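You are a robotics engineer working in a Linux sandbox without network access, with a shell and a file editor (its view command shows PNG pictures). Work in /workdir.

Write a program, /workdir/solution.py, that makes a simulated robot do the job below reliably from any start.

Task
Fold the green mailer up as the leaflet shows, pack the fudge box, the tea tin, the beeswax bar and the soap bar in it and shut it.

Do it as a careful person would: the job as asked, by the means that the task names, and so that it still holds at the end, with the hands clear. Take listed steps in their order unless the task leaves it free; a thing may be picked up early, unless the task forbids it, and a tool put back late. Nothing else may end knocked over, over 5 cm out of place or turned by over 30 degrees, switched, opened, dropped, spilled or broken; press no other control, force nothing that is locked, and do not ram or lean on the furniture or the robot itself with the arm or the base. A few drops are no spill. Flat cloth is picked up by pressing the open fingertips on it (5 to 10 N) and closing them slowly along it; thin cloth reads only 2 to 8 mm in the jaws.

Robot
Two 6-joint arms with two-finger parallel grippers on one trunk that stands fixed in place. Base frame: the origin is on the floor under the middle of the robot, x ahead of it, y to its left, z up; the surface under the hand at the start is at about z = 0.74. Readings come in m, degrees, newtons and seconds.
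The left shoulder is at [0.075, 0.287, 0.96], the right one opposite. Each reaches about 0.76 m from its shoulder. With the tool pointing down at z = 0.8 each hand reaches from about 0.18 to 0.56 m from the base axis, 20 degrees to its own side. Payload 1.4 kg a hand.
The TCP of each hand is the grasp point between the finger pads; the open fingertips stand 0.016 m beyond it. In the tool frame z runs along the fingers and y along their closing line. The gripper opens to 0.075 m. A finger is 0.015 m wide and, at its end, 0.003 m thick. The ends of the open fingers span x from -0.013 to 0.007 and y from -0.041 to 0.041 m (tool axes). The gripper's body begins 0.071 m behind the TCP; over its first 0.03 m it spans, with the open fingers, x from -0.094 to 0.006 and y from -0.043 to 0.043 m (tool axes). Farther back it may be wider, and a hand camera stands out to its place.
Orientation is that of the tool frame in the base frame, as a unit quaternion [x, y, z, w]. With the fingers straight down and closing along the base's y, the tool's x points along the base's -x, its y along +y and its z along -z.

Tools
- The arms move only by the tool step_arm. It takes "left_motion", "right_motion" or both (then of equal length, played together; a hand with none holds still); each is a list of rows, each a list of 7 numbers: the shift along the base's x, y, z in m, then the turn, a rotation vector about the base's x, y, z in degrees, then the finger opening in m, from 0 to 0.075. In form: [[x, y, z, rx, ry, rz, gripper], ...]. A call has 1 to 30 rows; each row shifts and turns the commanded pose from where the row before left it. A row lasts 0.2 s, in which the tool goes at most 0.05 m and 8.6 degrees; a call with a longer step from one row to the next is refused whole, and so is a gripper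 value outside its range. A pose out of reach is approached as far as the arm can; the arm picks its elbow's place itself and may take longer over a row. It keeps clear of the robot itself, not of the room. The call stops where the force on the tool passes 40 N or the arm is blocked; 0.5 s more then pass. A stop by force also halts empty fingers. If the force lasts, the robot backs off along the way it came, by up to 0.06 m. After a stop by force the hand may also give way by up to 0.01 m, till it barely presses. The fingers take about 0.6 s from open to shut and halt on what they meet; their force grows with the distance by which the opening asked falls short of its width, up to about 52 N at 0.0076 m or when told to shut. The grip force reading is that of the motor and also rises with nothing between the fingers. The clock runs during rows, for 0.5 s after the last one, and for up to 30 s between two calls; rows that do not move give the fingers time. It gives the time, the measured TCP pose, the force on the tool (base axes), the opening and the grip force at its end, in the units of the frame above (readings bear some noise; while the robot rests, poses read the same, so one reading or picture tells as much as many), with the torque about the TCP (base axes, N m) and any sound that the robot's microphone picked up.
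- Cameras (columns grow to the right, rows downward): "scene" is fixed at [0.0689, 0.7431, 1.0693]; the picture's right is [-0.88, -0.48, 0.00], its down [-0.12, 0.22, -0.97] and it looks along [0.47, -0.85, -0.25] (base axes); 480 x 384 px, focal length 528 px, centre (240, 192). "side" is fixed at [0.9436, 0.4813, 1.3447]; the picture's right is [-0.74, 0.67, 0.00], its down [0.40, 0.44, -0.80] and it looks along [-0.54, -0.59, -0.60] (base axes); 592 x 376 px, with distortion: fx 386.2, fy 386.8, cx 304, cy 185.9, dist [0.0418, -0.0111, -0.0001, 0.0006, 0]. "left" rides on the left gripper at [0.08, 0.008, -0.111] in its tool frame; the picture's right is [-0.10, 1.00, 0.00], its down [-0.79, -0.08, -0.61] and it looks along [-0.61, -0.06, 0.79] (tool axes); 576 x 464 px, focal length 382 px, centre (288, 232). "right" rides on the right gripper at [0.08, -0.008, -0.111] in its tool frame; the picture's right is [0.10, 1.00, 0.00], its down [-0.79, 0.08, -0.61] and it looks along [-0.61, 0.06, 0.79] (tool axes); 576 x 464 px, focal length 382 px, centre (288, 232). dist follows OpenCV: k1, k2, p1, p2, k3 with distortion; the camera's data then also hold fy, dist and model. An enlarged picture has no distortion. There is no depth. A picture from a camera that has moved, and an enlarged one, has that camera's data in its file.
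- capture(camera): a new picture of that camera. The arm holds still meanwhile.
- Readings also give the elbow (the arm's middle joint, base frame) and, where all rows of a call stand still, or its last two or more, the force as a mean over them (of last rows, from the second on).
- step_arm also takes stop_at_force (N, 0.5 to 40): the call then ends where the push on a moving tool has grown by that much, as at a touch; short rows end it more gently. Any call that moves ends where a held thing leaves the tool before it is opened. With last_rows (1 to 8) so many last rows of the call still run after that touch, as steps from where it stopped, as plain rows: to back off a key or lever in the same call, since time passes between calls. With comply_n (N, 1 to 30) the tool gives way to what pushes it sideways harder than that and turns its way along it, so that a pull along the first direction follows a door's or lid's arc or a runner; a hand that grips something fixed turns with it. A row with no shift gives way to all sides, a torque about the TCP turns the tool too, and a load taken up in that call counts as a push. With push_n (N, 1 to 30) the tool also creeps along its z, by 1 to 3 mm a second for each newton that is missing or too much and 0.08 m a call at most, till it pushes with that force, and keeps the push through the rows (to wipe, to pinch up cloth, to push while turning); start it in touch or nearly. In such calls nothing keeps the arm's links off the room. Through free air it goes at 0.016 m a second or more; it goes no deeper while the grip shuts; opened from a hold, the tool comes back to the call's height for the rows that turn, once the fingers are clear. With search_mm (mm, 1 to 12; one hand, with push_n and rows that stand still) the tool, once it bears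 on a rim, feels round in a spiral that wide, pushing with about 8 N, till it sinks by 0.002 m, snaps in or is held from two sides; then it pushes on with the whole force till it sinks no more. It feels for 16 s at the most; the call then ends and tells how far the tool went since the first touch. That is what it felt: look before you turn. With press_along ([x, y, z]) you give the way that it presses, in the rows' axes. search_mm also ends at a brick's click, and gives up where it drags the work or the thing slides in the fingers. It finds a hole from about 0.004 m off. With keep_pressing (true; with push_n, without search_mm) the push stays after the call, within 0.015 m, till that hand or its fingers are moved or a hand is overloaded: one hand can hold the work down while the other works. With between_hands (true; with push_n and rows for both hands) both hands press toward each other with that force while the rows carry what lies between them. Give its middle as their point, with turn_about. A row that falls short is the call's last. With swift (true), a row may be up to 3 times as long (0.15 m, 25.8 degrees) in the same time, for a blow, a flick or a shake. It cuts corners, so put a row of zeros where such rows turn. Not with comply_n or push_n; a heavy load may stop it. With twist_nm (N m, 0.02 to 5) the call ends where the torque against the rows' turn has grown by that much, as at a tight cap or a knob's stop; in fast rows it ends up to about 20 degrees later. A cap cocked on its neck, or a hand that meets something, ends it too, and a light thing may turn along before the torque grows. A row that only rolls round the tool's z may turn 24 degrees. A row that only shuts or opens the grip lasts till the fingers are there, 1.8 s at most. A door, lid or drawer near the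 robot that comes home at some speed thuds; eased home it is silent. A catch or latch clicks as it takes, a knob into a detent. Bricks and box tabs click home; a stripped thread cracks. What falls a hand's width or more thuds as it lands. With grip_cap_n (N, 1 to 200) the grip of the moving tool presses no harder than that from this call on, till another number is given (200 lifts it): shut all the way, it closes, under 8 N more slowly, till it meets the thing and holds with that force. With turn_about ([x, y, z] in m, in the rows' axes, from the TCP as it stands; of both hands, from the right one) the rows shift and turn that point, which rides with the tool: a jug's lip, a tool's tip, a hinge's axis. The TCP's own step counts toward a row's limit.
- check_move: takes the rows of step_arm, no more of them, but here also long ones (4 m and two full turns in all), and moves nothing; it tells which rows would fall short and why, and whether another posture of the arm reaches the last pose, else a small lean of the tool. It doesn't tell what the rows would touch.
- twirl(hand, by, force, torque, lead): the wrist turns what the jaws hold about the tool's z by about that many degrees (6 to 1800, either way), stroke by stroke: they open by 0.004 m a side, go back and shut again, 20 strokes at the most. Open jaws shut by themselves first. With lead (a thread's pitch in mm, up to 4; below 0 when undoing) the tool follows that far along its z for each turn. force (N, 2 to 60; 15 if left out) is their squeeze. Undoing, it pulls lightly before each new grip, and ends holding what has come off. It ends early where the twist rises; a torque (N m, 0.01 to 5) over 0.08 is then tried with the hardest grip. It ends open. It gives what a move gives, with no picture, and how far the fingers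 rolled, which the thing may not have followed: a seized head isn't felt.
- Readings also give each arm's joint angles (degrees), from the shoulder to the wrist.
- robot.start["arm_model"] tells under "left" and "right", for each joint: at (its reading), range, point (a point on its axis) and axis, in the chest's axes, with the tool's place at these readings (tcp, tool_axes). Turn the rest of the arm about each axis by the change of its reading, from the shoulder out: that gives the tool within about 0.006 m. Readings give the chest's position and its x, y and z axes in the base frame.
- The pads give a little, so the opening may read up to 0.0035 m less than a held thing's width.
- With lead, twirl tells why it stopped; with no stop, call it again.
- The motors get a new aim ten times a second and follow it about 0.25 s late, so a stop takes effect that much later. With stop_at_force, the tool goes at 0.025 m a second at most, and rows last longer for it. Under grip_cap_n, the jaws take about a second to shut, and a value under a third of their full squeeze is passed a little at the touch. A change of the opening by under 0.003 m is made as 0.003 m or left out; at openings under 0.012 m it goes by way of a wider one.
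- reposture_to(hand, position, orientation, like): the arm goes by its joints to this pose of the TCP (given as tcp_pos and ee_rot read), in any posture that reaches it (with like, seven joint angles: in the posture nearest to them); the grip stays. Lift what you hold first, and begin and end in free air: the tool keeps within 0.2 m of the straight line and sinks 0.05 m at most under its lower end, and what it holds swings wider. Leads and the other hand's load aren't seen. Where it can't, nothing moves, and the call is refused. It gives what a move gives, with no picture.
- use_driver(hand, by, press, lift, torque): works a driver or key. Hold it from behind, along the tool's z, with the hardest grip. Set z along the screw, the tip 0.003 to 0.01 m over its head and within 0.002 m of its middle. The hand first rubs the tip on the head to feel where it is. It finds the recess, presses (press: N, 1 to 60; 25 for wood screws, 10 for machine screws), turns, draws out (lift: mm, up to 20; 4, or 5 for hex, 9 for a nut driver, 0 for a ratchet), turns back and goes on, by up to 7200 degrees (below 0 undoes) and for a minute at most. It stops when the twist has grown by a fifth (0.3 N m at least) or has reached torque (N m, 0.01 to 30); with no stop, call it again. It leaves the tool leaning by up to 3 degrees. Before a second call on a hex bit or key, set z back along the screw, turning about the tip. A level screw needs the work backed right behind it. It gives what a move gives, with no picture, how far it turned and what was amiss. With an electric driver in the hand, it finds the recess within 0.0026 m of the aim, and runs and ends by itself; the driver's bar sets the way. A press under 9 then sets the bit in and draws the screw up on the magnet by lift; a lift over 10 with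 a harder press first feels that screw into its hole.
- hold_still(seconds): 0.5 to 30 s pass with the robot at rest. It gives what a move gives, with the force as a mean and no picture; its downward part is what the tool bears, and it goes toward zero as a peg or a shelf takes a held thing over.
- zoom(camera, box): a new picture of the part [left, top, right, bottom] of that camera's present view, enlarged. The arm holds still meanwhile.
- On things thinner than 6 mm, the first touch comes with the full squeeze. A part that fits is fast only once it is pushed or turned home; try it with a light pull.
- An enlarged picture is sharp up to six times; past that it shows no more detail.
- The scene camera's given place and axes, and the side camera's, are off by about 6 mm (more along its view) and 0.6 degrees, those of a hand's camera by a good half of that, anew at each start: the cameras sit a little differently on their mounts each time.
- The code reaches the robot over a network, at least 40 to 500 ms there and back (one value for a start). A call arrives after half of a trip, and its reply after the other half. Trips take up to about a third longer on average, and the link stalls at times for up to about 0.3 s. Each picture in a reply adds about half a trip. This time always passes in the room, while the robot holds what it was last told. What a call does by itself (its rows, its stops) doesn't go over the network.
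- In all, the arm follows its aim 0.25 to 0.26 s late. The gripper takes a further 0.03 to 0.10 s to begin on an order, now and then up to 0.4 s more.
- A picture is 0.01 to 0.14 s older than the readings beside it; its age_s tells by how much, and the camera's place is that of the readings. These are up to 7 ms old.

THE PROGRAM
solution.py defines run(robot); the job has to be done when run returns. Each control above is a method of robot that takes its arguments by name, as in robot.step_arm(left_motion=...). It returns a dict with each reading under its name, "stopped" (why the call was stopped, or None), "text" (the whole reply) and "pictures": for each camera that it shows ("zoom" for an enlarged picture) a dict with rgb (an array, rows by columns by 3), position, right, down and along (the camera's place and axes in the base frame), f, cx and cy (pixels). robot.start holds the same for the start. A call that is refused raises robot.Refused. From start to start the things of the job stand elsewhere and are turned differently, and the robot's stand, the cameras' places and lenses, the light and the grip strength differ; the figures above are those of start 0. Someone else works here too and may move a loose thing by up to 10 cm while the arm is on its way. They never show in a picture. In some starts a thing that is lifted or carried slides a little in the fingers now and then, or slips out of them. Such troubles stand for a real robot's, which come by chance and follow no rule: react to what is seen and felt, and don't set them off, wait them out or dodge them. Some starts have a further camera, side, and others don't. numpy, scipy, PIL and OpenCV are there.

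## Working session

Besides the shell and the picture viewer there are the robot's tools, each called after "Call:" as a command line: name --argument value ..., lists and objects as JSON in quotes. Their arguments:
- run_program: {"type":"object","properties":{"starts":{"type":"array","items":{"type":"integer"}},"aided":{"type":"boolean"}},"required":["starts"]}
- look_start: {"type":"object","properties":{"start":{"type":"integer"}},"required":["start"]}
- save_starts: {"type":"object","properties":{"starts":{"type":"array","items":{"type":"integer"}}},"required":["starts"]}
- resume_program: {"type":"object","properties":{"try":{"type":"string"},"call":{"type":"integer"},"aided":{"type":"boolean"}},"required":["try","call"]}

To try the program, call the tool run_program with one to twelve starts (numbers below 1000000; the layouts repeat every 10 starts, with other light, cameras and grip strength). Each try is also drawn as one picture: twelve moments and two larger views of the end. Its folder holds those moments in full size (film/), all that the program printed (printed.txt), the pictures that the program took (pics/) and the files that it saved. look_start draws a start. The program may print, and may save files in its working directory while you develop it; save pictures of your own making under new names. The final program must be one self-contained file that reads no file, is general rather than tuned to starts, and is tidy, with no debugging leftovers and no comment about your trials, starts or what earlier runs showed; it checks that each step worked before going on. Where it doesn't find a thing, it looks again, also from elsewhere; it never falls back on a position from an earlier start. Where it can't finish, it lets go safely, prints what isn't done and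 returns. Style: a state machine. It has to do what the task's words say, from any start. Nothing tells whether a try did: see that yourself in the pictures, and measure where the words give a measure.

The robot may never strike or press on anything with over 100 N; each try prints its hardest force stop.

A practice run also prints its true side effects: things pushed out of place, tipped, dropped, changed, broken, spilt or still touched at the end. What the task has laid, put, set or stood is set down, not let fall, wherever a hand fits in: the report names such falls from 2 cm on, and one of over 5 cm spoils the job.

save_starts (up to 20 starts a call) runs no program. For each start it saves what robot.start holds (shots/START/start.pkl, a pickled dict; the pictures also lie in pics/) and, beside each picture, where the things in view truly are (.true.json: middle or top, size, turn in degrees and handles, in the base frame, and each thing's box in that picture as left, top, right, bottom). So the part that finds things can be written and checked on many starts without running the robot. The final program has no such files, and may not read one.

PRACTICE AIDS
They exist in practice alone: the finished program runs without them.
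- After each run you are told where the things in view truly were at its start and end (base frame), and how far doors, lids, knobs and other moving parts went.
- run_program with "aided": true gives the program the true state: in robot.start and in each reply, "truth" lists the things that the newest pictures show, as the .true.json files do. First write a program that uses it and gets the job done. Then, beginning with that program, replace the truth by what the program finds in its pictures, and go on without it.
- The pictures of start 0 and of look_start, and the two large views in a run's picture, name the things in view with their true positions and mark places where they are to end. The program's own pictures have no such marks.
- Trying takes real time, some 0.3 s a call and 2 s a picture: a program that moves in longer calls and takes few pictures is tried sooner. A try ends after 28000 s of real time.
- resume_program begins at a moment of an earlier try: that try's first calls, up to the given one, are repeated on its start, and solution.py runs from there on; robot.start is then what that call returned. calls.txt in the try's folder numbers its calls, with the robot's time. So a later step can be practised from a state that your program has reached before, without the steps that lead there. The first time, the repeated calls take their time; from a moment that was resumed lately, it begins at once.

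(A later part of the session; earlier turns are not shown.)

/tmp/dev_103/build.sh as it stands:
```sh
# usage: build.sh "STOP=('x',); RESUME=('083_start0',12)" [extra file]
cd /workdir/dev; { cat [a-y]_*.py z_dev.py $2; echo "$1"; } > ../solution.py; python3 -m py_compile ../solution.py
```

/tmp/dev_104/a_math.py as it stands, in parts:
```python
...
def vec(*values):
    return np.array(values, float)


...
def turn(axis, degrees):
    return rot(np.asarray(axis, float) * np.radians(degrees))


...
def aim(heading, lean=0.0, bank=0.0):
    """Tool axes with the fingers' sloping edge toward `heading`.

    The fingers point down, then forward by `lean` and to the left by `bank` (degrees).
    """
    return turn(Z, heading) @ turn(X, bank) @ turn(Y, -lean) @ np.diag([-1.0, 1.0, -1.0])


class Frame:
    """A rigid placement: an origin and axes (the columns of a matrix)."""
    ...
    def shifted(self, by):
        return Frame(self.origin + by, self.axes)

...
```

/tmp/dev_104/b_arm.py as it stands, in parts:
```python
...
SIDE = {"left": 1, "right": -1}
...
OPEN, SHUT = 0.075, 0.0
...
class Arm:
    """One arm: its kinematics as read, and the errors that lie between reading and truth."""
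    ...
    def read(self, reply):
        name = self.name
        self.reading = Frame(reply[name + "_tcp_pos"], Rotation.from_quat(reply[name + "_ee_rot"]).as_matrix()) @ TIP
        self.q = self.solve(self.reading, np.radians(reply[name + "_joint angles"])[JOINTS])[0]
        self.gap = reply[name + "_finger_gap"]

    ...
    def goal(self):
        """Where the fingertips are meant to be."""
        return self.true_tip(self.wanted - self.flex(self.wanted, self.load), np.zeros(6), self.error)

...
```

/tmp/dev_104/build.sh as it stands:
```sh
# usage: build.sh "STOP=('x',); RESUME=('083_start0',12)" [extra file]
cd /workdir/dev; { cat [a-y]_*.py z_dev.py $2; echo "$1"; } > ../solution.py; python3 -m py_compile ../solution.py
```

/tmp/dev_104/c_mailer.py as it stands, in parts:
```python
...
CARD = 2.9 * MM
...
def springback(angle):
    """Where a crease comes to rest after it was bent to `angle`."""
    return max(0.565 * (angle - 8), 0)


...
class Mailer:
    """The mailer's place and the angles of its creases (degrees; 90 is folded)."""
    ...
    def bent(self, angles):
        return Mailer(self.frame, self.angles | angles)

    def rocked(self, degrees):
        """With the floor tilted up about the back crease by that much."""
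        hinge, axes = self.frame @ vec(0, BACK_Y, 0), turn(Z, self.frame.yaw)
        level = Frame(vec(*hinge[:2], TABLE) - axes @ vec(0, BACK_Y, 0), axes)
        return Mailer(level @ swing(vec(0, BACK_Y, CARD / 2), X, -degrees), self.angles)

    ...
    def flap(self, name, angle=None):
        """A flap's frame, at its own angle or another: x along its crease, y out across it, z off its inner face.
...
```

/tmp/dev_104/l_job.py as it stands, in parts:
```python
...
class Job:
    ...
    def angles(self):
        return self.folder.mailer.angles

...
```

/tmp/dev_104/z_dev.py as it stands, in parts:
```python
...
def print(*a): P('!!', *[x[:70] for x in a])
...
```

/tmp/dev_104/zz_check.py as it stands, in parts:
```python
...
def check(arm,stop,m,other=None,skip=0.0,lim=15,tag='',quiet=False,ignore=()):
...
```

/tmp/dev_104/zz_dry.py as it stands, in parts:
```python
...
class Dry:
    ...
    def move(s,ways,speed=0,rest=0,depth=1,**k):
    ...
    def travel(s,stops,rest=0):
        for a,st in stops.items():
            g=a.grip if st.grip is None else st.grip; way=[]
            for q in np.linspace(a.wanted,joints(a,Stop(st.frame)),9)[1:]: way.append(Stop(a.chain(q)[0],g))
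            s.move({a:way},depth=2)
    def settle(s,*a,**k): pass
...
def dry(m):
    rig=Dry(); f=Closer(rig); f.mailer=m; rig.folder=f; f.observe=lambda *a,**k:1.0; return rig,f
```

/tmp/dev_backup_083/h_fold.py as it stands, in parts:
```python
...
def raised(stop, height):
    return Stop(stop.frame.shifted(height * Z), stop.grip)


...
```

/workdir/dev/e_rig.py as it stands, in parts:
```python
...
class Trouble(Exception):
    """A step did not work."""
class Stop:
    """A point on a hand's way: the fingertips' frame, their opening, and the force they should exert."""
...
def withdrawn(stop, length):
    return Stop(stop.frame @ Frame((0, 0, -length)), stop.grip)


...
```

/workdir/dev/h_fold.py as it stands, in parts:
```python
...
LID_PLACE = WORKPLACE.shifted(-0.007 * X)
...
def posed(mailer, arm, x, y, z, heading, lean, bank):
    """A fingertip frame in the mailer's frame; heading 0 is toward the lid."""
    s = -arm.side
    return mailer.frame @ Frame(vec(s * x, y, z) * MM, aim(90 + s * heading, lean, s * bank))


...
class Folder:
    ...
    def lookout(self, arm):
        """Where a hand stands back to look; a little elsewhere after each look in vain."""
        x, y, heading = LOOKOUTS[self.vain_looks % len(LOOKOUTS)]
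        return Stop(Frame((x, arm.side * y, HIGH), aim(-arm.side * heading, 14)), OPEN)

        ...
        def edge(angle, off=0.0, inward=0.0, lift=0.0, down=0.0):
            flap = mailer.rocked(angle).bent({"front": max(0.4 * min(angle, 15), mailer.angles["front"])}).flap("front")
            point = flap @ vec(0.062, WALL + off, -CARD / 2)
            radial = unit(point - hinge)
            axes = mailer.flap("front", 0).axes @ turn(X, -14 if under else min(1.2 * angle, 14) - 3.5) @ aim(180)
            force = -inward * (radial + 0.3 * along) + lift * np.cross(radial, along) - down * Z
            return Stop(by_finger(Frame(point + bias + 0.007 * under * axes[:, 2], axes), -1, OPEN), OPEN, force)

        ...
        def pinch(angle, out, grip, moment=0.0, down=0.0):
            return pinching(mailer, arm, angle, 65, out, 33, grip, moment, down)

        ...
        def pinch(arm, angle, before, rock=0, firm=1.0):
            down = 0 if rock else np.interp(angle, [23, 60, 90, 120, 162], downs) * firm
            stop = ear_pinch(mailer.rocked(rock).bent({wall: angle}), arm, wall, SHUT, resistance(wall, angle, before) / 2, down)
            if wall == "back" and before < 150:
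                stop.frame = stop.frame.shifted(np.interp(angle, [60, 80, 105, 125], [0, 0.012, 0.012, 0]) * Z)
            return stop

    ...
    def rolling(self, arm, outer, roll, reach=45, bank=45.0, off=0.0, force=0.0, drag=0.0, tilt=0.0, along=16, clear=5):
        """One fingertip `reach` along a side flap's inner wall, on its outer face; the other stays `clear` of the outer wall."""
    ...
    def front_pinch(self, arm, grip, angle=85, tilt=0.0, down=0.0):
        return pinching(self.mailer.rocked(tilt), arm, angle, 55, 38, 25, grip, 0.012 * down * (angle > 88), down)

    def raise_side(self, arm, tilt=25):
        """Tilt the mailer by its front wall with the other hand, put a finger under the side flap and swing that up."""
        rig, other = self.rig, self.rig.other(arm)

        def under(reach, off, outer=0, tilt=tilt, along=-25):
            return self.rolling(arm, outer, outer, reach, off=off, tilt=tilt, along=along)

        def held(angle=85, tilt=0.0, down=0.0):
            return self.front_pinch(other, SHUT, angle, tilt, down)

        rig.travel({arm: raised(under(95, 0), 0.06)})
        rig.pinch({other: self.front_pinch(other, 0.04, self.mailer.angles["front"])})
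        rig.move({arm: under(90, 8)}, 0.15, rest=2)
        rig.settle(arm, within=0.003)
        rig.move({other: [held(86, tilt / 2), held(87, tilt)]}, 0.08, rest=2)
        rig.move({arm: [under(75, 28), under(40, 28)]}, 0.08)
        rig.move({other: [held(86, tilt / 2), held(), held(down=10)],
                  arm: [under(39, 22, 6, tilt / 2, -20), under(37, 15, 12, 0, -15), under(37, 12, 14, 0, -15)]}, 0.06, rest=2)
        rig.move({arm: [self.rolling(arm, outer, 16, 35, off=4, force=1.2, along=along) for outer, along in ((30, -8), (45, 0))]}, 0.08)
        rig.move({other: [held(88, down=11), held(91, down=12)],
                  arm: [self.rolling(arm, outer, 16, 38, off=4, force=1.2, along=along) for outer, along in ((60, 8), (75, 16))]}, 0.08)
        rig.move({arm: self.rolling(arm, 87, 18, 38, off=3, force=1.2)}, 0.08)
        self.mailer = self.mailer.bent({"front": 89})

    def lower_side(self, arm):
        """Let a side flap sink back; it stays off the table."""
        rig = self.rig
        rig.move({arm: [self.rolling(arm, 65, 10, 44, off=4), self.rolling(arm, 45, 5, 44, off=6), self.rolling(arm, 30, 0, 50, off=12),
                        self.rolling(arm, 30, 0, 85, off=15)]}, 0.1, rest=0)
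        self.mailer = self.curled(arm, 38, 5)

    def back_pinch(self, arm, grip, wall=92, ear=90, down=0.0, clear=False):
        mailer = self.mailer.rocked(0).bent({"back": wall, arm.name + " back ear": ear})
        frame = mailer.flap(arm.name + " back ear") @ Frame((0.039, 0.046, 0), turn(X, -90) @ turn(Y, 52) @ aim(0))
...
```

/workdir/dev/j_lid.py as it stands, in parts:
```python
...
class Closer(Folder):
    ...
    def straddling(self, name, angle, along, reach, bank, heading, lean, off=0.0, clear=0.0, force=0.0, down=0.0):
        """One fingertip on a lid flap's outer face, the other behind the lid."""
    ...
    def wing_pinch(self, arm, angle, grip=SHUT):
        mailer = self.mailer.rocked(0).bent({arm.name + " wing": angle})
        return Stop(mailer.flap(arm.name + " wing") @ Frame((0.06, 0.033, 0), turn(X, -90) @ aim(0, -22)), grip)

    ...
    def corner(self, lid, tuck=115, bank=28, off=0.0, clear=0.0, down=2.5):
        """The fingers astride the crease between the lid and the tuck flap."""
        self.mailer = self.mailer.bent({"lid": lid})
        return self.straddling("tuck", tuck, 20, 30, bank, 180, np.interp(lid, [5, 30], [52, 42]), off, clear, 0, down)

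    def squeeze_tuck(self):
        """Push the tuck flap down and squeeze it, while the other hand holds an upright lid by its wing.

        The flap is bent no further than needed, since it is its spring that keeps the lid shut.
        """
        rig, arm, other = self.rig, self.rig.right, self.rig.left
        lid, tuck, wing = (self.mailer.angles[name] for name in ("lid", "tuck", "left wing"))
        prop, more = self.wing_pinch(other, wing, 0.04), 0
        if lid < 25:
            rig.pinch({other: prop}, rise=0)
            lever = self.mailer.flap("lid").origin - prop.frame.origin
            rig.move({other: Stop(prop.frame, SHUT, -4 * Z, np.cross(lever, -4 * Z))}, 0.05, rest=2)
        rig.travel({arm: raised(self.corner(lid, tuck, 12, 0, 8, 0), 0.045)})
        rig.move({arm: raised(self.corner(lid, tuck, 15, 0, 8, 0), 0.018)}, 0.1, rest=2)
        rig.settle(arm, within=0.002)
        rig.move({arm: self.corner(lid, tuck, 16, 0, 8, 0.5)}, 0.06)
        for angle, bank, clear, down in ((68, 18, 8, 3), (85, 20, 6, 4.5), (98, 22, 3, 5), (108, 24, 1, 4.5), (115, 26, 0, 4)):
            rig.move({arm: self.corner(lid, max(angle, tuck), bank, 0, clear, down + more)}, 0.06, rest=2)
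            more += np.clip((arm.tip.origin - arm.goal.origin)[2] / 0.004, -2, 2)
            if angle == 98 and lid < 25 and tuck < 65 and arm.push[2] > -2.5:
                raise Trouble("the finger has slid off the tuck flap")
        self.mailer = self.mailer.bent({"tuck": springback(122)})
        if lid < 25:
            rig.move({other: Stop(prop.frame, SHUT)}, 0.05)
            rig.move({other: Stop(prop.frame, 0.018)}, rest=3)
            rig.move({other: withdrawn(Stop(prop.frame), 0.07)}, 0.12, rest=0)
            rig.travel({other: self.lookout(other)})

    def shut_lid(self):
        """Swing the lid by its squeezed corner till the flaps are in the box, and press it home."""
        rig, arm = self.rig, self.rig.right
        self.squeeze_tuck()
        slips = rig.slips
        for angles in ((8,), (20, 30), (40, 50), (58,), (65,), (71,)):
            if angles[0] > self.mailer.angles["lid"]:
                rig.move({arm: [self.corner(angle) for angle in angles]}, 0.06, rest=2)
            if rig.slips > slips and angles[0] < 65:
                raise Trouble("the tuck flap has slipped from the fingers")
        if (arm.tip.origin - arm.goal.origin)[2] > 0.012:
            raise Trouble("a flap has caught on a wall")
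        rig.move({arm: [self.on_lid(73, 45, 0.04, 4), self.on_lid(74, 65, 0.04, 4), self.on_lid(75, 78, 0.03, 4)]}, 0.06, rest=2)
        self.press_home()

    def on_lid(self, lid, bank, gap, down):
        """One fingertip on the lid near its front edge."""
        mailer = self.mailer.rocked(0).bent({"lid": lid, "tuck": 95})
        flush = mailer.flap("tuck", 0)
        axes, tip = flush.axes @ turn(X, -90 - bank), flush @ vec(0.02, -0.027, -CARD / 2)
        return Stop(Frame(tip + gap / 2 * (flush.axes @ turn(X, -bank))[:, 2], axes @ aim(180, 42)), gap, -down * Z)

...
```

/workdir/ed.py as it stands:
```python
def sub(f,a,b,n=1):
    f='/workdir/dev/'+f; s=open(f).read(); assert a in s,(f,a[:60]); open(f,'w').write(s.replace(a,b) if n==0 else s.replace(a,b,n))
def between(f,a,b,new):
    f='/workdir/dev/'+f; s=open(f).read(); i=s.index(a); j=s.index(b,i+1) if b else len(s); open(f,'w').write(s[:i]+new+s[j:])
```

```bash
cd /workdir; cp -r dev /tmp/dev_105; python3 - <<'E'
from ed import *
between('h_fold.py','    def raise_side(self, arm, tilt=25):','    def lower_side(self, arm):','''    def raise_side(self, arm, tilt=25):
        """Tilt the mailer by its front wall with the other hand, put a finger under the side flap and swing that up.

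        The finger slides toward the flap's edge on the way, so that its friction keeps the flap straight.
        """
        rig, other = self.rig, self.rig.other(arm)
        curl = max(self.mailer.angles[arm.name + " top"] + self.mailer.angles[arm.name + " inner"] - 5, 0)
        deep = np.interp(curl, [5, 20], [31, 12])

        def under(reach, off, outer=0, tilt=tilt, along=-25):
            return self.rolling(arm, outer, curl + outer, reach, off=off, tilt=tilt, along=along)

        def lifting(outer, share, along):
            return self.rolling(arm, outer, curl + 16, deep + share * (39 - deep), off=4, force=1.2, along=along)

        def held(angle=85, tilt=0.0, down=0.0):
            return self.front_pinch(other, SHUT, angle, tilt, down)

        rig.travel({arm: raised(under(95, 0), 0.06)})
        rig.pinch({other: self.front_pinch(other, 0.04, self.mailer.angles["front"])})
        rig.move({arm: under(90, 8)}, 0.15, rest=2)
        rig.settle(arm, within=0.003)
        rig.move({other: [held(86, tilt / 2), held(87, tilt)]}, 0.08, rest=2)
        rig.move({arm: [under(75, 28), under(deep + 5, 28)]}, 0.08)
        rig.move({other: [held(86, tilt / 2), held(), held(down=10)],
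                  arm: [under(deep + 3, 22, 6, tilt / 2, -20), under(deep, 15, 12, 0, -15), under(deep, 12, 14, 0, -15)]},
                 0.06, rest=2)
        rig.move({arm: [lifting(30, 0.1, -8), lifting(45, 0.4, 0)]}, 0.08)
        rig.move({other: [held(88, down=11), held(91, down=12)], arm: [lifting(60, 0.8, 8), lifting(75, 1, 16)]}, 0.08)
        rig.move({arm: self.rolling(arm, 87, curl + 18, 38, off=3, force=1.2)}, 0.08)
        self.mailer = self.mailer.bent({"front": 89})

''')
sub('j_lid.py','''            more += np.clip((arm.tip.origin - arm.goal.origin)[2] / 0.004, -2, 2)
''','''            more = (more + np.clip((arm.tip.origin - arm.goal.origin)[2] / 0.004, -2, 2)) * (1 if angle < 98 else 0.5)
''')
sub('j_lid.py','''self.on_lid(73, 45, 0.04, 4), self.on_lid(74, 65, 0.04, 4), self.on_lid(75, 78, 0.03, 4)]''','''self.on_lid(73, 45, 4, 0.04), self.on_lid(74, 65, 4), self.on_lid(75, 78, 4)]''')
between('j_lid.py','    def on_lid(self, lid, bank, gap, down):',None,'''    def on_lid(self, lid, bank, down, gap=0.05):
        """One fingertip on the lid near its front edge, the other well ahead of that edge."""
        flush = self.mailer.rocked(0).bent({"lid": lid}).flap("tuck", 0)
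        axes, tip = flush.axes @ turn(X, -90 - bank), flush @ vec(0.02, -0.027, -CARD / 2)
        frame = Frame(tip + gap / 2 * (flush.axes @ turn(X, -bank))[:, 2], axes @ aim(180, 42))
        return Stop(frame, gap, -down * Z, np.cross(tip - frame.origin, -down * Z))

    def press_home(self):
        rig, arm = self.rig, self.rig.right
        for lid, down in ((80, 5), (85, 7), (90, 12), (90, 18)):
            rig.move({arm: self.on_lid(lid, lid + 6, down)}, 0.05, rest=2)
            if (arm.tip.origin - arm.goal.origin)[2] > 0.02:
                raise Trouble("the lid does not go down")
        clear = self.on_lid(86, 92, 0)
        rig.move({arm: [self.on_lid(90, 96, 0), clear]}, 0.05, rest=2)
        rig.move({arm: raised(clear, 0.08)}, 0.1, rest=0)
        self.mailer = self.mailer.bent({"lid": 90, "tuck": 90})

    def press_lid(self):
        """Press down a lid whose flaps are in the box already."""
        over = self.on_lid(75, 81, 0)
        self.rig.travel({self.rig.right: raised(over, 0.05)})
        self.rig.move({self.rig.right: over}, 0.08)
        self.press_home()
''')
E
cat ed.py; sed -n 1,135p dev/h_fold.py; cat dev/zz_dry.py; ./lv 105_start83 574 612 200 | cut -c1-190
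```

```text
def sub(f,a,b,n=1):
    f='/workdir/dev/'+f; s=open(f).read(); assert a in s,(f,a[:60]); open(f,'w').write(s.replace(a,b) if n==0 else s.replace(a,b,n))
def between(f,a,b,new):
    f='/workdir/dev/'+f; s=open(f).read(); i=s.index(a); j=s.index(b,i+1) if b else len(s); open(f,'w').write(s[:i]+new+s[j:])


# ---------------------------------------------------------------- folding
# Poses are given in mm and degrees for the right hand, and are mirrored for the left one.

WORKPLACE = Frame((0.379, 0, TABLE), turn(Z, -90))
NEAR_PLACE = WORKPLACE.shifted(-0.019 * X)    # for the back ears, which are the hardest to reach
LID_PLACE = WORKPLACE.shifted(-0.007 * X)
ROLL_PLACE = WORKPLACE.shifted(0.006 * X)
PRESS_PLACE = WORKPLACE.shifted(0.03 * X)     # where a hand that leans far keeps clear of the trunk
LOOKOUTS = [(0.33, 0.27, 70), (0.36, 0.3, 55), (0.31, 0.24, 45)]    # x, y and heading


def posed(mailer, arm, x, y, z, heading, lean, bank):
    """A fingertip frame in the mailer's frame; heading 0 is toward the lid."""
    s = -arm.side
    return mailer.frame @ Frame(vec(s * x, y, z) * MM, aim(90 + s * heading, lean, s * bank))


def by_finger(frame, side, gap):
    """The frame that puts the finger on tool side `side` where `frame` is."""
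    return frame @ Frame((0, -side * gap / 2, 0))


def pinching(mailer, arm, angle, along, out, lean, grip, moment=0.0, down=0.0):
    """A pinch on the front wall, which stands at `angle`; it turns the wall with `moment` and presses its crease down."""
    flap = mailer.flap("front", angle)
    frame = flap @ Frame((-arm.side * along * MM, out * MM, 0), turn(X, -90) @ aim(90 - 90 * arm.side, lean))
    axis = np.cross(*flap.axes.T[1:])
    lever = flap.origin - frame.origin
    return Stop(frame, grip, -down * Z, moment * axis + np.cross(lever - axis * (lever @ axis), -down * Z))


def loaded(frame, grip, force, moments):
    """A stop that exerts `force`, and the least torque with which each of the flaps' creases gets its moment."""
    axes = np.array([np.cross(*flap.axes.T[1:]) for flap, _ in moments])
    missing = [moment - axis @ np.cross(frame.origin - flap.origin, force) for axis, (flap, moment) in zip(axes, moments)]
    return Stop(frame, grip, force, np.linalg.lstsq(axes, missing, rcond=None)[0])


# How an ear is pinched to overfold its wall: the place on it, the tool's slant, the ear's angle by the wall's.
EAR_GRIPS = {"front": ((37, 25), 39, ([52, 75, 95, 120, 145, 162], [30, 10, -2, -13, -26, -42])),
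             "back": ((38, 41), 31, ([25, 50, 70, 92, 120, 152], [66, 60, 30, -8, -14, -17]))}


# The hand's heading, lean and bank while it pushes an ear, by the ear's angle.
EAR_PUSHES = {"front": ([-8, 70, 145], [(-72, 0, 30), (-69, -21, 23), (-63, -32, 20)]),
              "back": ([25, 85, 145], [(-4, -12, 52), (-11, 22, 54), (-10, 41, 35)])}


# The way of the finger that rolls an inner wall: the roll, its reach along the wall, the hand's bank and its offset.
# Toward the end it slides down the wall, which makes the narrow top strip turn with it.
ROLL = [(85, 36, 30, 2), (100, 31, 22, 2), (112, 29, 16, 2), (125, 34, 12, 1), (138, 42, 8, 1), (152, 51, 5, 0), (162, 56, 3, 0)]
ROLL_AGAIN = [(105, 18, 25, 2), (122, 24, 14, 1), (138, 32, 8, 1), (152, 44, 5, 0), (162, 56, 3, 0)]


def slope(flap):
    return np.degrees(np.arctan2(flap.axes[2, 1], flap.axes[2, 2]))


def ear_pinch(mailer, arm, wall, grip, moment=0.0, down=0.0, bend=None):
    """A pinch on an ear that turns its wall with `moment` and presses the wall's crease down."""
    (up, out), slant, bends = EAR_GRIPS[wall]
    name, side = f"{arm.name} {wall} ear", mailer.flap(wall)
    angle = slope(side)
    bend = np.interp(angle, *bends) if bend is None else bend
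    ear = mailer.flap(name, bend)
    frame = ear @ Frame((up * MM, out * MM, 0), turn(X, -90) @ turn(Y, slant) @ aim(0))
    inward = -unit(mailer.flap(wall, 0).axes[:, 1] * (X + Y))
    push = min(down * np.interp(angle, [110, 135], [0.2, 0]), moment / (up * MM)) * inward - down * Z
    return loaded(frame, grip, push, [(side, moment), (ear, np.sign(bend) * resistance("ear", abs(bend)) * (down > 0))])


class Folder:
    """The hands' work on the mailer, and what is known of its state."""

    def __init__(self, rig):
        self.rig, self.mailer, self.vain_looks, self.locked = rig, None, 0, set()

    def observe(self, doubts=(), cameras=SIDE, rocking=False):
        """Bring the mailer's state up to date from new pictures; where they do not fit, search for it round about."""
        rig, doubts = self.rig, [name for name in doubts if name not in self.locked]
        views = [rig.look(rig.arms[name]) if name in SIDE else rig.watch(name, self.mailer.corners()) for name in cameras]
        frames = [view.frame for view in views]
        found = refit(views, self.mailer, doubts, rocking, self.locked)
        if found.share < 0.42:
            for view, frame in zip(views, frames):
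                view.frame = frame
            elsewhere = search_mailer(views + [rig.watch(name) for name in rig.fixed], self.mailer)
            found = best_of(found, refit(views, elsewhere, doubts, rocking, self.locked))
        self.confirm_sight(found.share > 0.2)
        self.mailer = found.mailer
        return views

    def lookout(self, arm):
        """Where a hand stands back to look; a little elsewhere after each look in vain."""
        x, y, heading = LOOKOUTS[self.vain_looks % len(LOOKOUTS)]
        return Stop(Frame((x, arm.side * y, HIGH), aim(-arm.side * heading, 14)), OPEN)

    def stand_back(self):
        self.rig.travel({arm: self.lookout(arm) for arm in self.rig.arms.values()}, rest=3)

    def confirm_sight(self, seen):
        self.vain_looks = 0 if seen else self.vain_looks + 1
        if not seen:
            raise Trouble("the mailer is not to be made out")

    def survey(self, doubts=(), cameras=SIDE, rocking=False):
        self.stand_back()
        return self.observe(doubts, cameras, rocking)

    def hold(self, arm, x, y, heading, lean, bank, force=20, over=0.07):
        """Press the mailer on the table with the shut fingertips."""
        frame = posed(self.mailer.rocked(0), arm, x, y, 3, heading, lean, bank) @ Frame((-0.006 * np.sign(lean), 0, 0))
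        spot = Stop(frame, SHUT)
        self.rig.travel({arm: raised(spot, over)})
        self.rig.move({arm: raised(spot, 0.01)}, 0.15)
        self.rig.settle(arm, within=0.003)
        self.rig.move({arm: Stop(frame, SHUT, -2 * Z)}, 0.03)
        self.rig.move({arm: Stop(frame, SHUT, -force * Z)}, 0.08)

    def let_go(self, arm, height=0.07):
        spot = Stop(arm.goal)
        self.rig.move({arm: [spot, raised(spot, 0.01), raised(spot, height)]}, 0.15, rest=0)

    def lift_front(self, under):
        """Swing the floor up by the front edge, which then stays in the air.

        With `under` the finger tries to get below the edge, as it can where that is raised or juts over the table.
        """
        rig, arm, mailer, start = self.rig, self.rig.right, self.mailer.rocked(0), max(self.mailer.tilt, 0)
        hinge, along, bias = mailer.frame @ vec(0.062, BACK_Y, 0), mailer.frame.axes[:, 0], np.zeros(3)

        def edge(angle, off=0.0, inward=0.0, lift=0.0, down=0.0):
            flap = mailer.rocked(angle).bent({"front": max(0.4 * min(angle, 15), mailer.angles["front"])}).flap("front")
exec(open('/workdir/dev/zz_check.py').read())
import sys
class Dry:
    """Offline stand-in for Rig: prints the margins of each move."""
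    def __init__(s):
        s.arms={'left':L,'right':R}; s.left,s.right=L,R; s.at={a:Folder(None).lookout(a) for a in (L,R)}; s.clicks=0; s.cards=True
        for a in (L,R): s.put(a,s.at[a])
    def other(s,a): return R if a is L else L
    def put(s,a,st):
        st=Stop(st.frame,a.grip if st.grip is None else st.grip,*st.load.reshape(2,3)); s.at[a]=st; q=joints(a,st); a.q=a.wanted=a.command=q; a.grip=a.gap=st.grip; return st
    def move(s,ways,speed=0,rest=0,depth=1,**k):
        ways={a:w if isinstance(w,list) else [w] for a,w in ways.items()}; fr=sys._getframe(depth)
        for a,w in ways.items():
            rows=[]
            for i,st in enumerate(w):
                last=s.at[a]; m=getattr(st,'mailer',None) or s.folder.mailer
                mid=Stop(last.frame.blend(st.frame,.5),last.grip if st.grip is None else st.grip,*((last.load+st.load)/2).reshape(2,3))
                r0=check(a,mid,m,s.at[s.other(a)],quiet=True,lim=0)
                r=check(a,s.put(a,st),m,s.at[s.other(a)],quiet=True,skip=.012,lim=10); rows.append((*np.minimum(r[:4],r0[:4]),r[4]))
            print(f'{fr.f_code.co_name}:{fr.f_lineno} {a.name[0]}',*[f'{n} {min(r[j] for r in rows):.0f}@{np.argmin([r[j] for r in rows])}' for j,n in enumerate(('slack','body','table','other')) if min(r[j] for r in rows)<(15,25,20,40)[j]],
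                  *([f'[{i}]'+','.join(f'{d}:{p}/{n}' for d,p,n in r[4][:3]) for i,r in enumerate(rows) if r[4]] if s.cards else []))
    def travel(s,stops,rest=0):
        for a,st in stops.items():
            g=a.grip if st.grip is None else st.grip; way=[]
            for q in np.linspace(a.wanted,joints(a,Stop(st.frame)),9)[1:]: way.append(Stop(a.chain(q)[0],g))
            s.move({a:way},depth=2)
    def settle(s,*a,**k): pass
    def check_pinch(s,*a): pass
    pinch=Rig.pinch
    def grip(s,a,g,**k): a.grip=g
def dry(m):
    rig=Dry(); f=Closer(rig); f.mailer=m; rig.folder=f; f.observe=lambda *a,**k:1.0; return rig,f
 [574] .squeeze_tuck r [17.6 63.8 215. ] m[-2 2 5] r2 g32.9 P[0 -1 -1] F2/0 | 370 1 741 -91.0 Lwing=84 tuck=56 Ltop=88 Linner=91 Louter=90 LbE=90 LfE=90 Rwing=86 back=90
 [575] .squeeze_tuck r [21.9 64.8 203.7] m[2 6 3] r2 g38.7 P[-1 -1 -4] F4/0 | 370 1 741 -91.0 Lwing=84 tuck=76 Ltop=88 Linner=91 Louter=90 LbE=90 Rwing=86 LfE=90 back=90
 [576] .squeeze_tuck r [22. 60.6 192.9] m[2 4 1] r1 g39.1 P[-1 -1 -5] F7/0 | 370 1 741 -91.0 Lwing=84 tuck=97 Ltop=88 Rwing=86 Linner=91 Louter=90 LbE=90 LfE=90 back=90
 [577] .squeeze_tuck r [20.9 59.8 186.7] m[1 5 2] r2 g36.0 P[-1 -1 -6] F6/1 | 370 1 741 -91.0 Lwing=84 tuck=109 Ltop=88 Rwing=86 Linner=91 Louter=90 LbE=90 LfE=90 back=90
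 [578] .squeeze_tuck r [21.8 59.9 180.4] m[2 6 1] r1 g36.0 P[0 -1 -6] F7/1 | 370 1 741 -91.0 Lwing=84 tuck=117 Ltop=88 Rwing=86 Linner=91 Louter=90 LbE=90 LfE=90 back=90
 [579] stopped in row 3 (right hand): the held thing left the tool (reset) [0.8, -0.3, -0.7] [-0.5, 0.6, 1.8]
 [580] stopped in row 2 (right hand): the held thing left the tool (reset) [1.3, 0.0, 1.3] [-6.4, -0.8, -0.4]
 [581] stopped in row 2 (right hand): the held thing left the tool (reset) [0.3, -0.6, 0.1] [-0.4, 0.6, 0.3]
 [582] stopped in row 2 (right hand): the held thing left the tool (reset) [-0.2, -0.5, 0.5] [0.5, 0.1, -0.2]
!! shut lid: the fingers keep losing touch
== shut_lid @582
 [583] .back_off l [-101.5 36.3 124.7] m[-1 -3 -5] r1 g1.9 F2/58 ; r [19.6 60.2 177.2] m[1 0 -3] r1 g32.9 F5/3 | 372 4 742 -91.0 Lwing=85 tuck=121 Ltop=88 Rwing=86 Linner=91 Louter=90 LbE=90
 [584] .back_off l [-101.7 37.9 126.5] m[-1 -2 -3] r1 g30.1 F3/0 ; r [19. 58.7 177.8] m[1 -1 -3] r1 g40.9 F1/1 | 372 3 741 -91.0 Lwing=85 tuck=113 Ltop=88 Rwing=86 Linner=91 Louter=90 LbE=90
 [585] .back_off l [-103.3 -3. 151.3] m[2 4 3] r1 g30.1 F5/0 | 372 3 741 -91.0 tuck=111 Lwing=85 Rwing=86 Ltop=88 Linner=91 Louter=90 LfE=90 LbE=90 Rtop=88
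 [586] .back_off l [-105.8 -7.6 228.9] m[-1 -1 1] r0 g30.1 F4/0 | 372 3 741 -91.0 tuck=110 Rwing=86 Lwing=85 Rtop=88 back=90 Ltop=88 RbE=90 Rinner=91 Router=90
 [587] .back_off r [55.6 70.3 207.3] m[-3 -3 0] r1 g40.6 F10/0 | 373 3 741 -92.0 tuck=71 Rwing=86 Lwing=85 Rtop=88 Ltop=88 RbE=90 back=90 Rinner=91 Router=90
 [588] .back_off r [56.1 70.7 234. ] m[-2 -2 -1] r1 g40.6 F3/0 | 373 3 741 -92.0 tuck=71 Rwing=86 Lwing=85 Ltop=88 Rtop=88 Linner=91 Louter=90 LfE=90 LbE=90
 [589] .stand_back travel lr | 373 3 741 -92.0 Lwing=85 Rwing=86 Ltop=88 Rtop=88 LfE=90 Louter=90 Linner=91 Router=90 RfE=90 Rinner=91
 see 376 1 -91 t0 err [3 -2] 1 sh 0.58 front=90 back=90 tuck=71 LfE=90 LbE=90 Louter=90 Ltop=90 Linner=90 Lwing=84 RfE=90 RbE=90 Router=90 Rtop=90 Rinner=90 Rwing=88
 [595] .pinch travel l | 373 3 741 -92.0 Lwing=85 Ltop=88 Linner=91 LfE=90 Louter=90 tuck=71 LbE=90 front=90 back=90
 [596] .pinch l [-106.1 -7.6 139.7] m[-1 1 -1] r0 g40.0 F2/0 | 373 3 741 -92.0 Lwing=85 Ltop=88 Linner=91 Louter=90 LfE=90 LbE=90 tuck=71 front=90 back=90
 [597] .pinch l [-104.4 34.6 121.8] m[-4 2 -2] r0 g40.0 F4/0 | 373 3 741 -92.0 Lwing=85 Ltop=88 Linner=91 LbE=90 Louter=90 LfE=90 tuck=71 back=90 front=90
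 [598] .pinch l [-104.6 35.1 121.7] m[-4 2 -2] r0 g1.9 F3/58 | 373 2 742 -92.0 Lwing=84 Ltop=88 Linner=91 LbE=90 Louter=90 LfE=90 tuck=71 back=90 front=90
 [599] .squeeze_tuck l [-104.3 38. 126.3] m[-3 5 2] r1 g2.2 P[-1 -5 -1] F2/58 | 373 2 741 -92.0 Lwing=84 Ltop=88 Linner=91 LbE=90 Louter=90 LfE=90 tuck=71 back=90 front=90
 [600] .squeeze_tuck travel r | 373 2 741 -92.0 Lwing=84 tuck=71 Ltop=88 Linner=91 LbE=90 Louter=90 LfE=90 Rwing=86 back=90
 [601] .squeeze_tuck r [18.4 54.2 217.4] m[-2 -1 -1] r0 g37.8 F4/0 | 373 2 741 -92.0 Lwing=84 tuck=71 Ltop=88 Linner=91 LbE=90 Louter=90 LfE=90 Rwing=86 back=90
 [602] .squeeze_tuck r [17.3 56.4 202.8] m[-3 1 3] r1 g37.8 P[0 0 -1] F4/0 | 373 2 741 -92.0 Lwing=84 tuck=76 Ltop=88 Linner=91 LbE=90 Louter=90 Rwing=86 LfE=90 back=90
 [603] .squeeze_tuck r [19.5 53.5 194.8] m[-1 -2 -4] r1 g37.8 P[0 0 -2] F3/0 | 373 2 741 -92.0 Lwing=84 tuck=92 Ltop=88 Rwing=86 Linner=91 LbE=90 Louter=90 LfE=90 back=90
 [604] .squeeze_tuck r [19.4 53.6 188.5] m[-1 0 -3] r1 g37.8 P[0 0 -3] F7/1 | 373 2 741 -92.0 Lwing=84 tuck=103 Ltop=88 Rwing=86 Linner=91 LbE=90 Louter=90 LfE=90 back=90
 [605] .squeeze_tuck r [19.2 53.5 185.4] m[-1 2 1] r0 g37.8 P[0 0 -3] F5/0 | 373 2 741 -92.0 Lwing=84 tuck=108 Ltop=88 Rwing=86 Linner=91 LbE=90 Louter=90 LfE=90 back=90
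 [606] .squeeze_tuck r [18.9 52.4 182.3] m[-1 1 3] r0 g35.0 P[0 0 -4] F6/0 | 373 2 741 -92.0 Lwing=84 tuck=112 Ltop=88 Rwing=86 Linner=91 LbE=90 Louter=90 LfE=90 back=90
 [607] .squeeze_tuck r [19.4 53.8 181.3] m[-1 2 6] r1 g32.5 P[-1 -1 -4] F6/4 | 372 2 741 -92.0 Lwing=84 tuck=116 Ltop=88 Rwing=86 Linner=91 LbE=90 Louter=90 LfE=90 back=90
 [608] .squeeze_tuck l [-102.5 33.7 122. ] m[-2 1 -2] r0 g1.9 F2/58 | 372 2 741 -92.0 Lwing=84 tuck=116 Ltop=88 Rwing=86 Linner=91 LbE=90 Louter=90 LfE=90 back=90
 [609] .squeeze_tuck l [-102.2 33.9 122.4] m[-1 1 -2] r0 g18.0 F2/0 | 372 2 741 -92.0 Lwing=84 tuck=116 Ltop=88 Rwing=86 Linner=91 LbE=90 Louter=90 LfE=90 back=90
 [610] .squeeze_tuck l [-104.2 -30.2 156.5] m[4 2 7] r2 g18.0 F5/0 | 372 2 741 -92.0 tuck=116 Rwing=86 Lwing=84 Ltop=88 LfE=90 Linner=91 Louter=90 LbE=90 Rtop=88
 [612] .squeeze_tuck travel l | 372 2 741 -92.0 tuck=116 Rwing=86 Lwing=84 Rtop=88 back=90 RbE=90 Rinner=91 Router=90 Ltop=88
```

```bash
cd /workdir; python3 - <<'E'
from ed import *
between('j_lid.py','    def corner(self, lid, tuck=115','        slips = rig.slips','''    def corner(self, lid, tuck=115, bank=28, clear=0.0, down=2.5):
        """The fingers astride the crease between the lid and the tuck flap."""
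        self.mailer = self.mailer.bent({"lid": lid})
        return self.straddling("tuck", tuck, 20, 30, bank, 180, np.interp(lid, [5, 30], [52, 42]), 0, clear, 0, down)

    def backstop(self, off=0, force=0.0):
        """The left hand's shut fingers behind the back wall."""
        floor = self.mailer.rocked(0)
        return Stop(posed(floor, self.rig.left, -20, 73 + off, 50, 90, 25, 0), SHUT, -force * floor.frame.axes[:, 1])

    def squeeze_tuck(self, braced):
        """Push the tuck flap toward the lid's hinge and squeeze it; if `braced`, the backstop pushes against that.

        The flap is bent no further than needed, since it is its spring that keeps the lid shut.
        """
        rig, arm, floor, more = self.rig, self.rig.right, self.mailer.rocked(0), 0
        lid, tuck, (_, outward, inside) = floor.angles["lid"], floor.angles["tuck"], floor.flap("lid").axes.T
        way = -outward - 0.15 * inside if braced else -Z

        def pressing(angle, bank, clear, force=0.0, off=0.0):
            spot = self.corner(lid, max(angle, tuck), bank, clear)
            stops = {arm: Stop(spot.frame.shifted(off * outward), spot.grip, force * way)}
            return stops | ({rig.left: self.backstop(0, 0.8 * force * way @ floor.frame.axes[:, 1])} if braced and force else {})

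        rig.travel(pressing(tuck, 12, 8, off=0.045))
        rig.move(pressing(tuck, 15, 8, off=0.018), 0.1, rest=2)
        rig.settle(arm, within=0.002)
        rig.move(pressing(tuck, 16, 8, 0.5), 0.06)
        for angle, bank, clear, force in ((68, 18, 8, 3), (85, 20, 6, 4.5), (98, 22, 3, 5), (108, 24, 1, 4.5), (115, 26, 0, 4)):
            if angle > tuck or not braced:
                rig.move(pressing(angle, bank, clear, force + more), 0.06, rest=2)
                more = (more + np.clip((arm.tip.origin - arm.goal.origin) @ outward / 0.004, -2, 2)) * (1 if angle < 98 else 0.5)
            if angle == 98 and tuck < 65 and arm.push @ way < 2.5:
                raise Trouble("the finger has slid off the tuck flap")
        self.mailer = self.mailer.bent({"tuck": springback(122)})

    def take_upright_lid(self):
        """Get hold of the lid's corner while the left hand holds the lid by its wing."""
        rig, arm = self.rig, self.rig.left
        prop = self.wing_pinch(arm, self.mailer.angles["left wing"], 0.04)
        rig.pinch({arm: prop}, rise=0)
        lever = self.mailer.flap("lid").origin - prop.frame.origin
        rig.move({arm: Stop(prop.frame, SHUT, -4 * Z, np.cross(lever, -4 * Z))}, 0.05, rest=2)
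        self.squeeze_tuck(braced=False)
        rig.move({arm: Stop(prop.frame, SHUT)}, 0.05)
        rig.move({arm: Stop(prop.frame, 0.018)}, rest=3)
        rig.move({arm: withdrawn(Stop(prop.frame), 0.07)}, 0.12, rest=0)
        rig.travel({arm: self.lookout(arm)})

    def take_leaning_lid(self):
        """Get hold of the corner of a lid that is half shut, while the left hand keeps the box from sliding away."""
        rig, arm = self.rig, self.rig.left
        rig.travel({arm: raised(self.backstop(15), 0.15)})
        rig.move({arm: self.backstop(12)}, 0.12, rest=2)
        rig.settle(arm, within=0.003)
        rig.move({arm: self.backstop()}, 0.05)
        self.squeeze_tuck(braced=True)
        rig.move({arm: self.backstop(), rig.right: self.corner(self.mailer.angles["lid"])}, 0.05)
        rig.move({arm: [self.backstop(15), raised(self.backstop(15), 0.15)]}, 0.12, rest=0)
        rig.travel({arm: self.lookout(arm)})

    def shut_lid(self):
        """Swing the lid by its squeezed corner till the flaps are in the box, and press it home."""
        rig, arm = self.rig, self.rig.right
        if self.mailer.angles["lid"] < 25:
            self.take_upright_lid()
        else:
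            self.take_leaning_lid()
''')
E
cat > /tmp/d1.py <<'E'
exec(open('/workdir/dev/zz_dry.py').read())
base={k:90 for k in ['front','back']+[f'{h} {p}' for h in SIDE for p in ('front ear','back ear','outer','top','inner')]}|{'left wing':86,'right wing':86}
for pl,lid,tuck in ((LID_PLACE,0,50),(LID_PLACE,40,87),(LID_PLACE.shifted(-.02*X),56,62)):
    print('----',lid,tuck)
    rig,f=dry(Mailer(pl).bent(base|{'lid':lid,'tuck':tuck})); rig.cards=True; rig.slips=0
    Arm.push=property(lambda a: -5*Z+3*X)
    try: f.shut_lid()
    except Trouble as t: print(t)
E
cd dev; sh build.sh "STOP=(); RESUME=None; TRIES=3"; timeout 200 python3 /tmp/d1.py 2>&1 | cut -c1-210; head -30 zz_check.py | cut -c1-160
```

```text
---- 0 50
pinch:160 l body 17@7
pinch:161 l body 20@0
pinch:163 l
pinch:164 l [0]-1:left wing/finger
take_upright_lid:117 l [0]-1:left wing/finger
squeeze_tuck:99 r slack 14@7
squeeze_tuck:100 r
squeeze_tuck:102 r [0]1:tuck/finger
squeeze_tuck:105 r [0]-1:tuck/finger,10:lid/finger
squeeze_tuck:105 r [0]-1:tuck/finger,7:lid/finger
squeeze_tuck:105 r [0]-1:tuck/finger,4:lid/finger
squeeze_tuck:105 r [0]-1:tuck/finger,2:lid/finger
squeeze_tuck:105 r [0]-1:tuck/finger,1:lid/finger
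take_upright_lid:119 l [0]-1:left wing/finger,10:tuck/finger
take_upright_lid:120 l [0]8:left wing/finger
take_upright_lid:121 l body 0@0
take_upright_lid:122 l body 6@0
shut_lid:146 r [0]-1:tuck/finger,2:lid/finger
shut_lid:146 r [0]-1:tuck/finger,0:lid/finger [1]-1:tuck/finger,2:lid/finger
shut_lid:146 r [0]-1:tuck/finger,0:lid/finger [1]-1:tuck/finger,2:lid/finger
shut_lid:146 r [0]-1:tuck/finger,2:lid/finger
shut_lid:146 r [0]-1:tuck/finger,2:lid/finger
shut_lid:146 r [0]-1:tuck/finger,2:lid/finger
shut_lid:151 r [0]-1:tuck/finger,0:lid/finger [1]-1:lid/finger,6:tuck/finger [2]-1:lid/finger
press_home:164 r [0]-1:lid/finger,9:tuck/finger
press_home:164 r [0]-1:lid/finger,4:tuck/finger
press_home:164 r [0]-1:lid/finger,-1:tuck/finger
press_home:164 r [0]-1:lid/finger,-1:tuck/finger
press_home:168 r [0]-1:lid/finger,-1:tuck/finger [1]-1:lid/finger,3:tuck/finger
press_home:169 r
---- 40 87
take_leaning_lid:127 l slack -16@7
take_leaning_lid:128 l slack 9@0 [0]6:lid/rail
take_leaning_lid:130 l [0]-1:lid/finger,0:back/finger
squeeze_tuck:99 r other 30@6
squeeze_tuck:100 r other 30@0
squeeze_tuck:102 r other 16@0 [0]5:tuck/finger,9:lid/finger
squeeze_tuck:102 l other 16@0 [0]-1:lid/finger,0:back/finger
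squeeze_tuck:105 r other 14@0 [0]-1:tuck/finger,5:lid/finger
squeeze_tuck:105 l other 14@0 [0]-1:lid/finger,0:back/finger
squeeze_tuck:105 r other 10@0 [0]-1:tuck/finger,3:lid/finger
squeeze_tuck:105 l other 10@0 [0]-1:lid/finger,0:back/finger
squeeze_tuck:105 r other 6@0 [0]-1:tuck/finger,2:lid/finger
squeeze_tuck:105 l other 7@0 [0]-1:lid/finger,0:back/finger
take_leaning_lid:132 l other 10@0 [0]-1:lid/finger,0:back/finger
take_leaning_lid:132 r other 10@0 [0]-1:tuck/finger,2:lid/finger
take_leaning_lid:133 l slack -16@1 other -5@1 [0]8:lid/rail
take_leaning_lid:134 l slack -11@0 other 4@0
shut_lid:146 r [0]-1:tuck/finger,2:lid/finger
shut_lid:146 r [0]-1:tuck/finger,2:lid/finger
shut_lid:146 r [0]-1:tuck/finger,2:lid/finger
shut_lid:151 r [0]-1:tuck/finger,0:lid/finger [1]-1:lid/finger,6:tuck/finger [2]-1:lid/finger
press_home:164 r [0]-1:lid/finger,9:tuck/finger
press_home:164 r [0]-1:lid/finger,4:tuck/finger
press_home:164 r [0]-1:lid/finger,-1:tuck/finger
press_home:164 r [0]-1:lid/finger,-1:tuck/finger
press_home:168 r [0]-1:lid/finger,-1:tuck/finger [1]-1:lid/finger,3:tuck/finger
press_home:169 r
---- 56 62
take_leaning_lid:127 l slack -2@7
take_leaning_lid:128 l
take_leaning_lid:130 l [0]-1:lid/finger,0:back/finger
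squeeze_tuck:99 r other 22@5
squeeze_tuck:100 r
squeeze_tuck:102 r [0]4:tuck/finger
squeeze_tuck:102 l [0]-1:lid/finger,0:back/finger
squeeze_tuck:105 r [0]1:tuck/finger
squeeze_tuck:105 l [0]-1:lid/finger,0:back/finger
squeeze_tuck:105 r other 37@0 [0]-1:tuck/finger,8:lid/finger
squeeze_tuck:105 l other 37@0 [0]-1:lid/finger,0:back/finger
squeeze_tuck:105 r other 36@0 [0]-1:tuck/finger,5:lid/finger
squeeze_tuck:105 l other 36@0 [0]-1:lid/finger,0:back/finger
squeeze_tuck:105 r other 32@0 [0]-1:tuck/finger,3:lid/finger
squeeze_tuck:105 l other 32@0 [0]-1:lid/finger,0:back/finger
squeeze_tuck:105 r other 30@0 [0]-1:tuck/finger,2:lid/finger
squeeze_tuck:105 l other 30@0 [0]-1:lid/finger,0:back/finger
take_leaning_lid:132 l other 30@0 [0]-1:lid/finger,0:back/finger
take_leaning_lid:132 r other 28@0 [0]-1:tuck/finger,2:lid/finger
take_leaning_lid:133 l slack -2@1 other 34@0
take_leaning_lid:134 l slack 2@0
shut_lid:146 r [0]-1:tuck/finger,2:lid/finger
shut_lid:146 r [0]-1:tuck/finger,2:lid/finger
shut_lid:146 r body 14@0 [0]-1:tuck/finger,2:lid/finger
shut_lid:151 r body 23@0 [0]-1:tuck/finger,0:lid/finger [1]-1:lid/finger,6:tuck/finger [2]-1:lid/finger
press_home:164 r [0]-1:lid/finger,9:tuck/finger
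press_home:164 r [0]-1:lid/finger,4:tuck/finger
press_home:164 r [0]-1:lid/finger,-1:tuck/finger
press_home:164 r [0]-1:lid/finger,-1:tuck/finger
press_home:168 r [0]-1:lid/finger,-1:tuck/finger [1]-1:lid/finger,3:tuck/finger
press_home:169 r
exec(open('/workdir/dev/lib.py').read())
class Rb: pass
_r=Rb(); _r.start=pickle.load(open('/workdir/shots/0/start.pkl','rb')); rig=Rig(_r); L,R=rig.left,rig.right
def _box(lo,hi,d=.006):
    g=np.stack(np.meshgrid(*[np.linspace(a,b,max(2,int((b-a)/d)+1)) for a,b in zip(lo,hi)]),-1).reshape(-1,3)
    return g[(np.isclose(g,lo)|np.isclose(g,hi)).any(1)]
def _cyl(x,r,z0,z1): return np.array([(x+r*np.cos(a),r*np.sin(a),z) for a in np.linspace(0,6.28,20) for z in np.arange(z0,z1,.008)])
_parts={'rail':_box((-.096,-.05,-.106),(.008,.05,-.074)),'motor':_cyl(-.044,.028,-.16,-.106),
 'stalk':_box((-.016,-.004,-.131),(.075,.004,-.123)),'cam':_box((.072,-.024,-.149),(.108,.024,-.113))}
_zs=np.r_[0:.02:.002,.02:.09:.005]
import functools
@functools.lru_cache(None)
def fing(gap):
    back=np.interp(_zs,[0,.018,.046,.066,.088],[-.006,-.022,-.05,-.094,-.094]); th=np.interp(_zs,[0,.018,.046,.066,.088],[.0025,.006,.012,.022,.022])
    return np.array([(x,s*(gap/2+y),-z) for z,b,t in zip(_zs,back,th) for x in np.linspace(b,.006,int((.006-b)/.005)+2) for y in (0,t) for s in (1,-1)])
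_g=np.stack(np.meshgrid(np.arange(-.25,.25,.002),np.arange(-.14,.32,.002)),-1).reshape(-1,2); _o=PATTERN.panel_at(_g)
_trees=[cKDTree(np.c_[_g[_o==k],np.full((_o==k).sum(),CARD/2)]) for k in range(len(PATTERN.names))]
_caps=np.array([(-1,-3,-13,9,4,28,45),(23,3,73,42,-3,153,33),(-2,0,193,40,0,215,54),(74,-1,-6,57,-1,12,30),(-22,4,43,72,0,19,29),(3,1,-9,-5,4,15,33),(-82,-50,-8
_capn=['fore','fore2','fore3','j5','l4','wrist','railend','rail','motor','cam','fing','fing']; _link=[0,0,0,1,1,2,3,3,3,3,3,3]; NH=6
def joints(arm,stop):
    if not hasattr(stop,'q'):
        reach=stop.frame.origin-arm.points[0]
        stop.q,miss=arm.posture(stop.frame)
        stop.slack=-np.degrees(miss/.05) if miss>.0002 else np.degrees(min(np.abs(stop.q[:,None]-arm.range).min(),stop.q[2]-np.radians(50)))
    return stop.q
def caps(arm,q,gap=0):
    tip,pts,lines=arm.chain(q); wc=tip@vec(-.0439,0,-.1824)
    y=lines[3]; z=unit(pts[2]-pts[3]); z=unit(z-y*(z@y)); F=Frame(pts[3],np.c_[np.cross(y,z),y,z])
    z=unit(np.cross(lines[3],lines[4])); z*=np.sign(z@(pts[3]-wc)); W=Frame(wc,np.c_[np.cross(y,z),y,z])
    z=-tip.axes[:,2]; x=lines[4]; fr=[F,W,Frame(wc,np.c_[x,np.cross(z,x),z]),tip]
```

```bash
cd /workdir; cat > /tmp/d2.py <<'E'
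exec(open('/workdir/dev/zz_dry.py').read())
base={k:90 for k in ['front','back']+[f'{h} {p}' for h in SIDE for p in ('front ear','back ear','outer','top','inner')]}|{'left wing':86,'right wing':86}
res=[]
rig,f=dry(Mailer(LID_PLACE).bent(base|{'lid':32,'tuck':110})); c=f.corner(32); m=f.mailer
for h in (60,90,120):
  for lean in (30,42,54):
    for bank in (-15,0,15,25):
      fr=posed(m,L,-10,73,50,h,lean,bank); st=Stop(fr,SHUT); r=check(L,st,m,c,quiet=True,skip=.012,lim=3)
      up=raised(withdrawn(Stop(posed(m,L,-10,88,50,h,lean,bank),SHUT),.07),.03); r2=check(L,up,m,c,quiet=True,lim=3)
      res.append((min(r[0],r2[0],r[3]/2,r2[3]/2),h,lean,bank,np.round(r[:4]),np.round(r2[:4]),r[4][:3],r2[4][:2]))
for r in sorted(res,key=lambda r:-r[0])[:10]: print(*r)
E
timeout 250 python3 /tmp/d2.py 2>&1 | cut -c1-250
```

```text
17.5 60 42 25 [ 45. 188.  50.  35.] [ 40. 205. 128.  44.] [(-1, 'back', 'finger'), (-1, 'lid', 'rail'), (0, 'left wing', 'cam')] []
16.5 60 54 25 [ 46. 172.  21.  33.] [ 41. 175.  88.  59.] [(-1, 'back', 'finger'), (-1, 'left front ear', 'cam'), (-1, 'left inner', 'cam')] []
13.168979259473923 60 30 25 [ 25. 205.  80.  29.] [ 13. 237. 165.  43.] [(-1, 'back', 'finger'), (0, 'left wing', 'cam'), (0, 'lid', 'finger')] []
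12.5 90 54 15 [ 35. 233.  24.  25.] [ 23. 260.  93.  63.] [(-1, 'lid', 'rail'), (0, 'back', 'finger')] []
7.5 60 42 15 [ 51. 182.  55.  15.] [ 49. 194. 135.  16.] [(-1, 'back', 'finger'), (-1, 'left wing', 'cam'), (-1, 'lid', 'finger')] []
6.0 60 30 15 [ 33. 197.  86.  17.] [ 25. 223. 175.  12.] [(-1, 'back', 'finger'), (-1, 'left wing', 'cam'), (-1, 'lid', 'rail')] []
5.5 60 54 15 [ 54. 171.  24.  11.] [ 49. 168.  93.  40.] [(-1, 'back', 'finger'), (-1, 'left front ear', 'cam'), (-1, 'left inner', 'cam')] [(0, 'lid', 'rail'), (1, 'tuck', 'rail')]
4.555470667216269 90 42 15 [ 22. 232.  55.  13.] [  5. 259. 135.  34.] [(-1, 'lid', 'rail'), (2, 'back', 'finger')] []
4.5 120 42 -15 [ 26. 200.  55.   9.] [ 16. 251. 135.  43.] [(-1, 'back', 'finger'), (-1, 'lid', 'rail'), (0, 'tuck', 'rail')] []
4.442255450701457 120 54 -15 [ 18. 212.  24.  34.] [  4. 257.  93.  80.] [(-1, 'lid', 'rail'), (0, 'back', 'finger')] []
```

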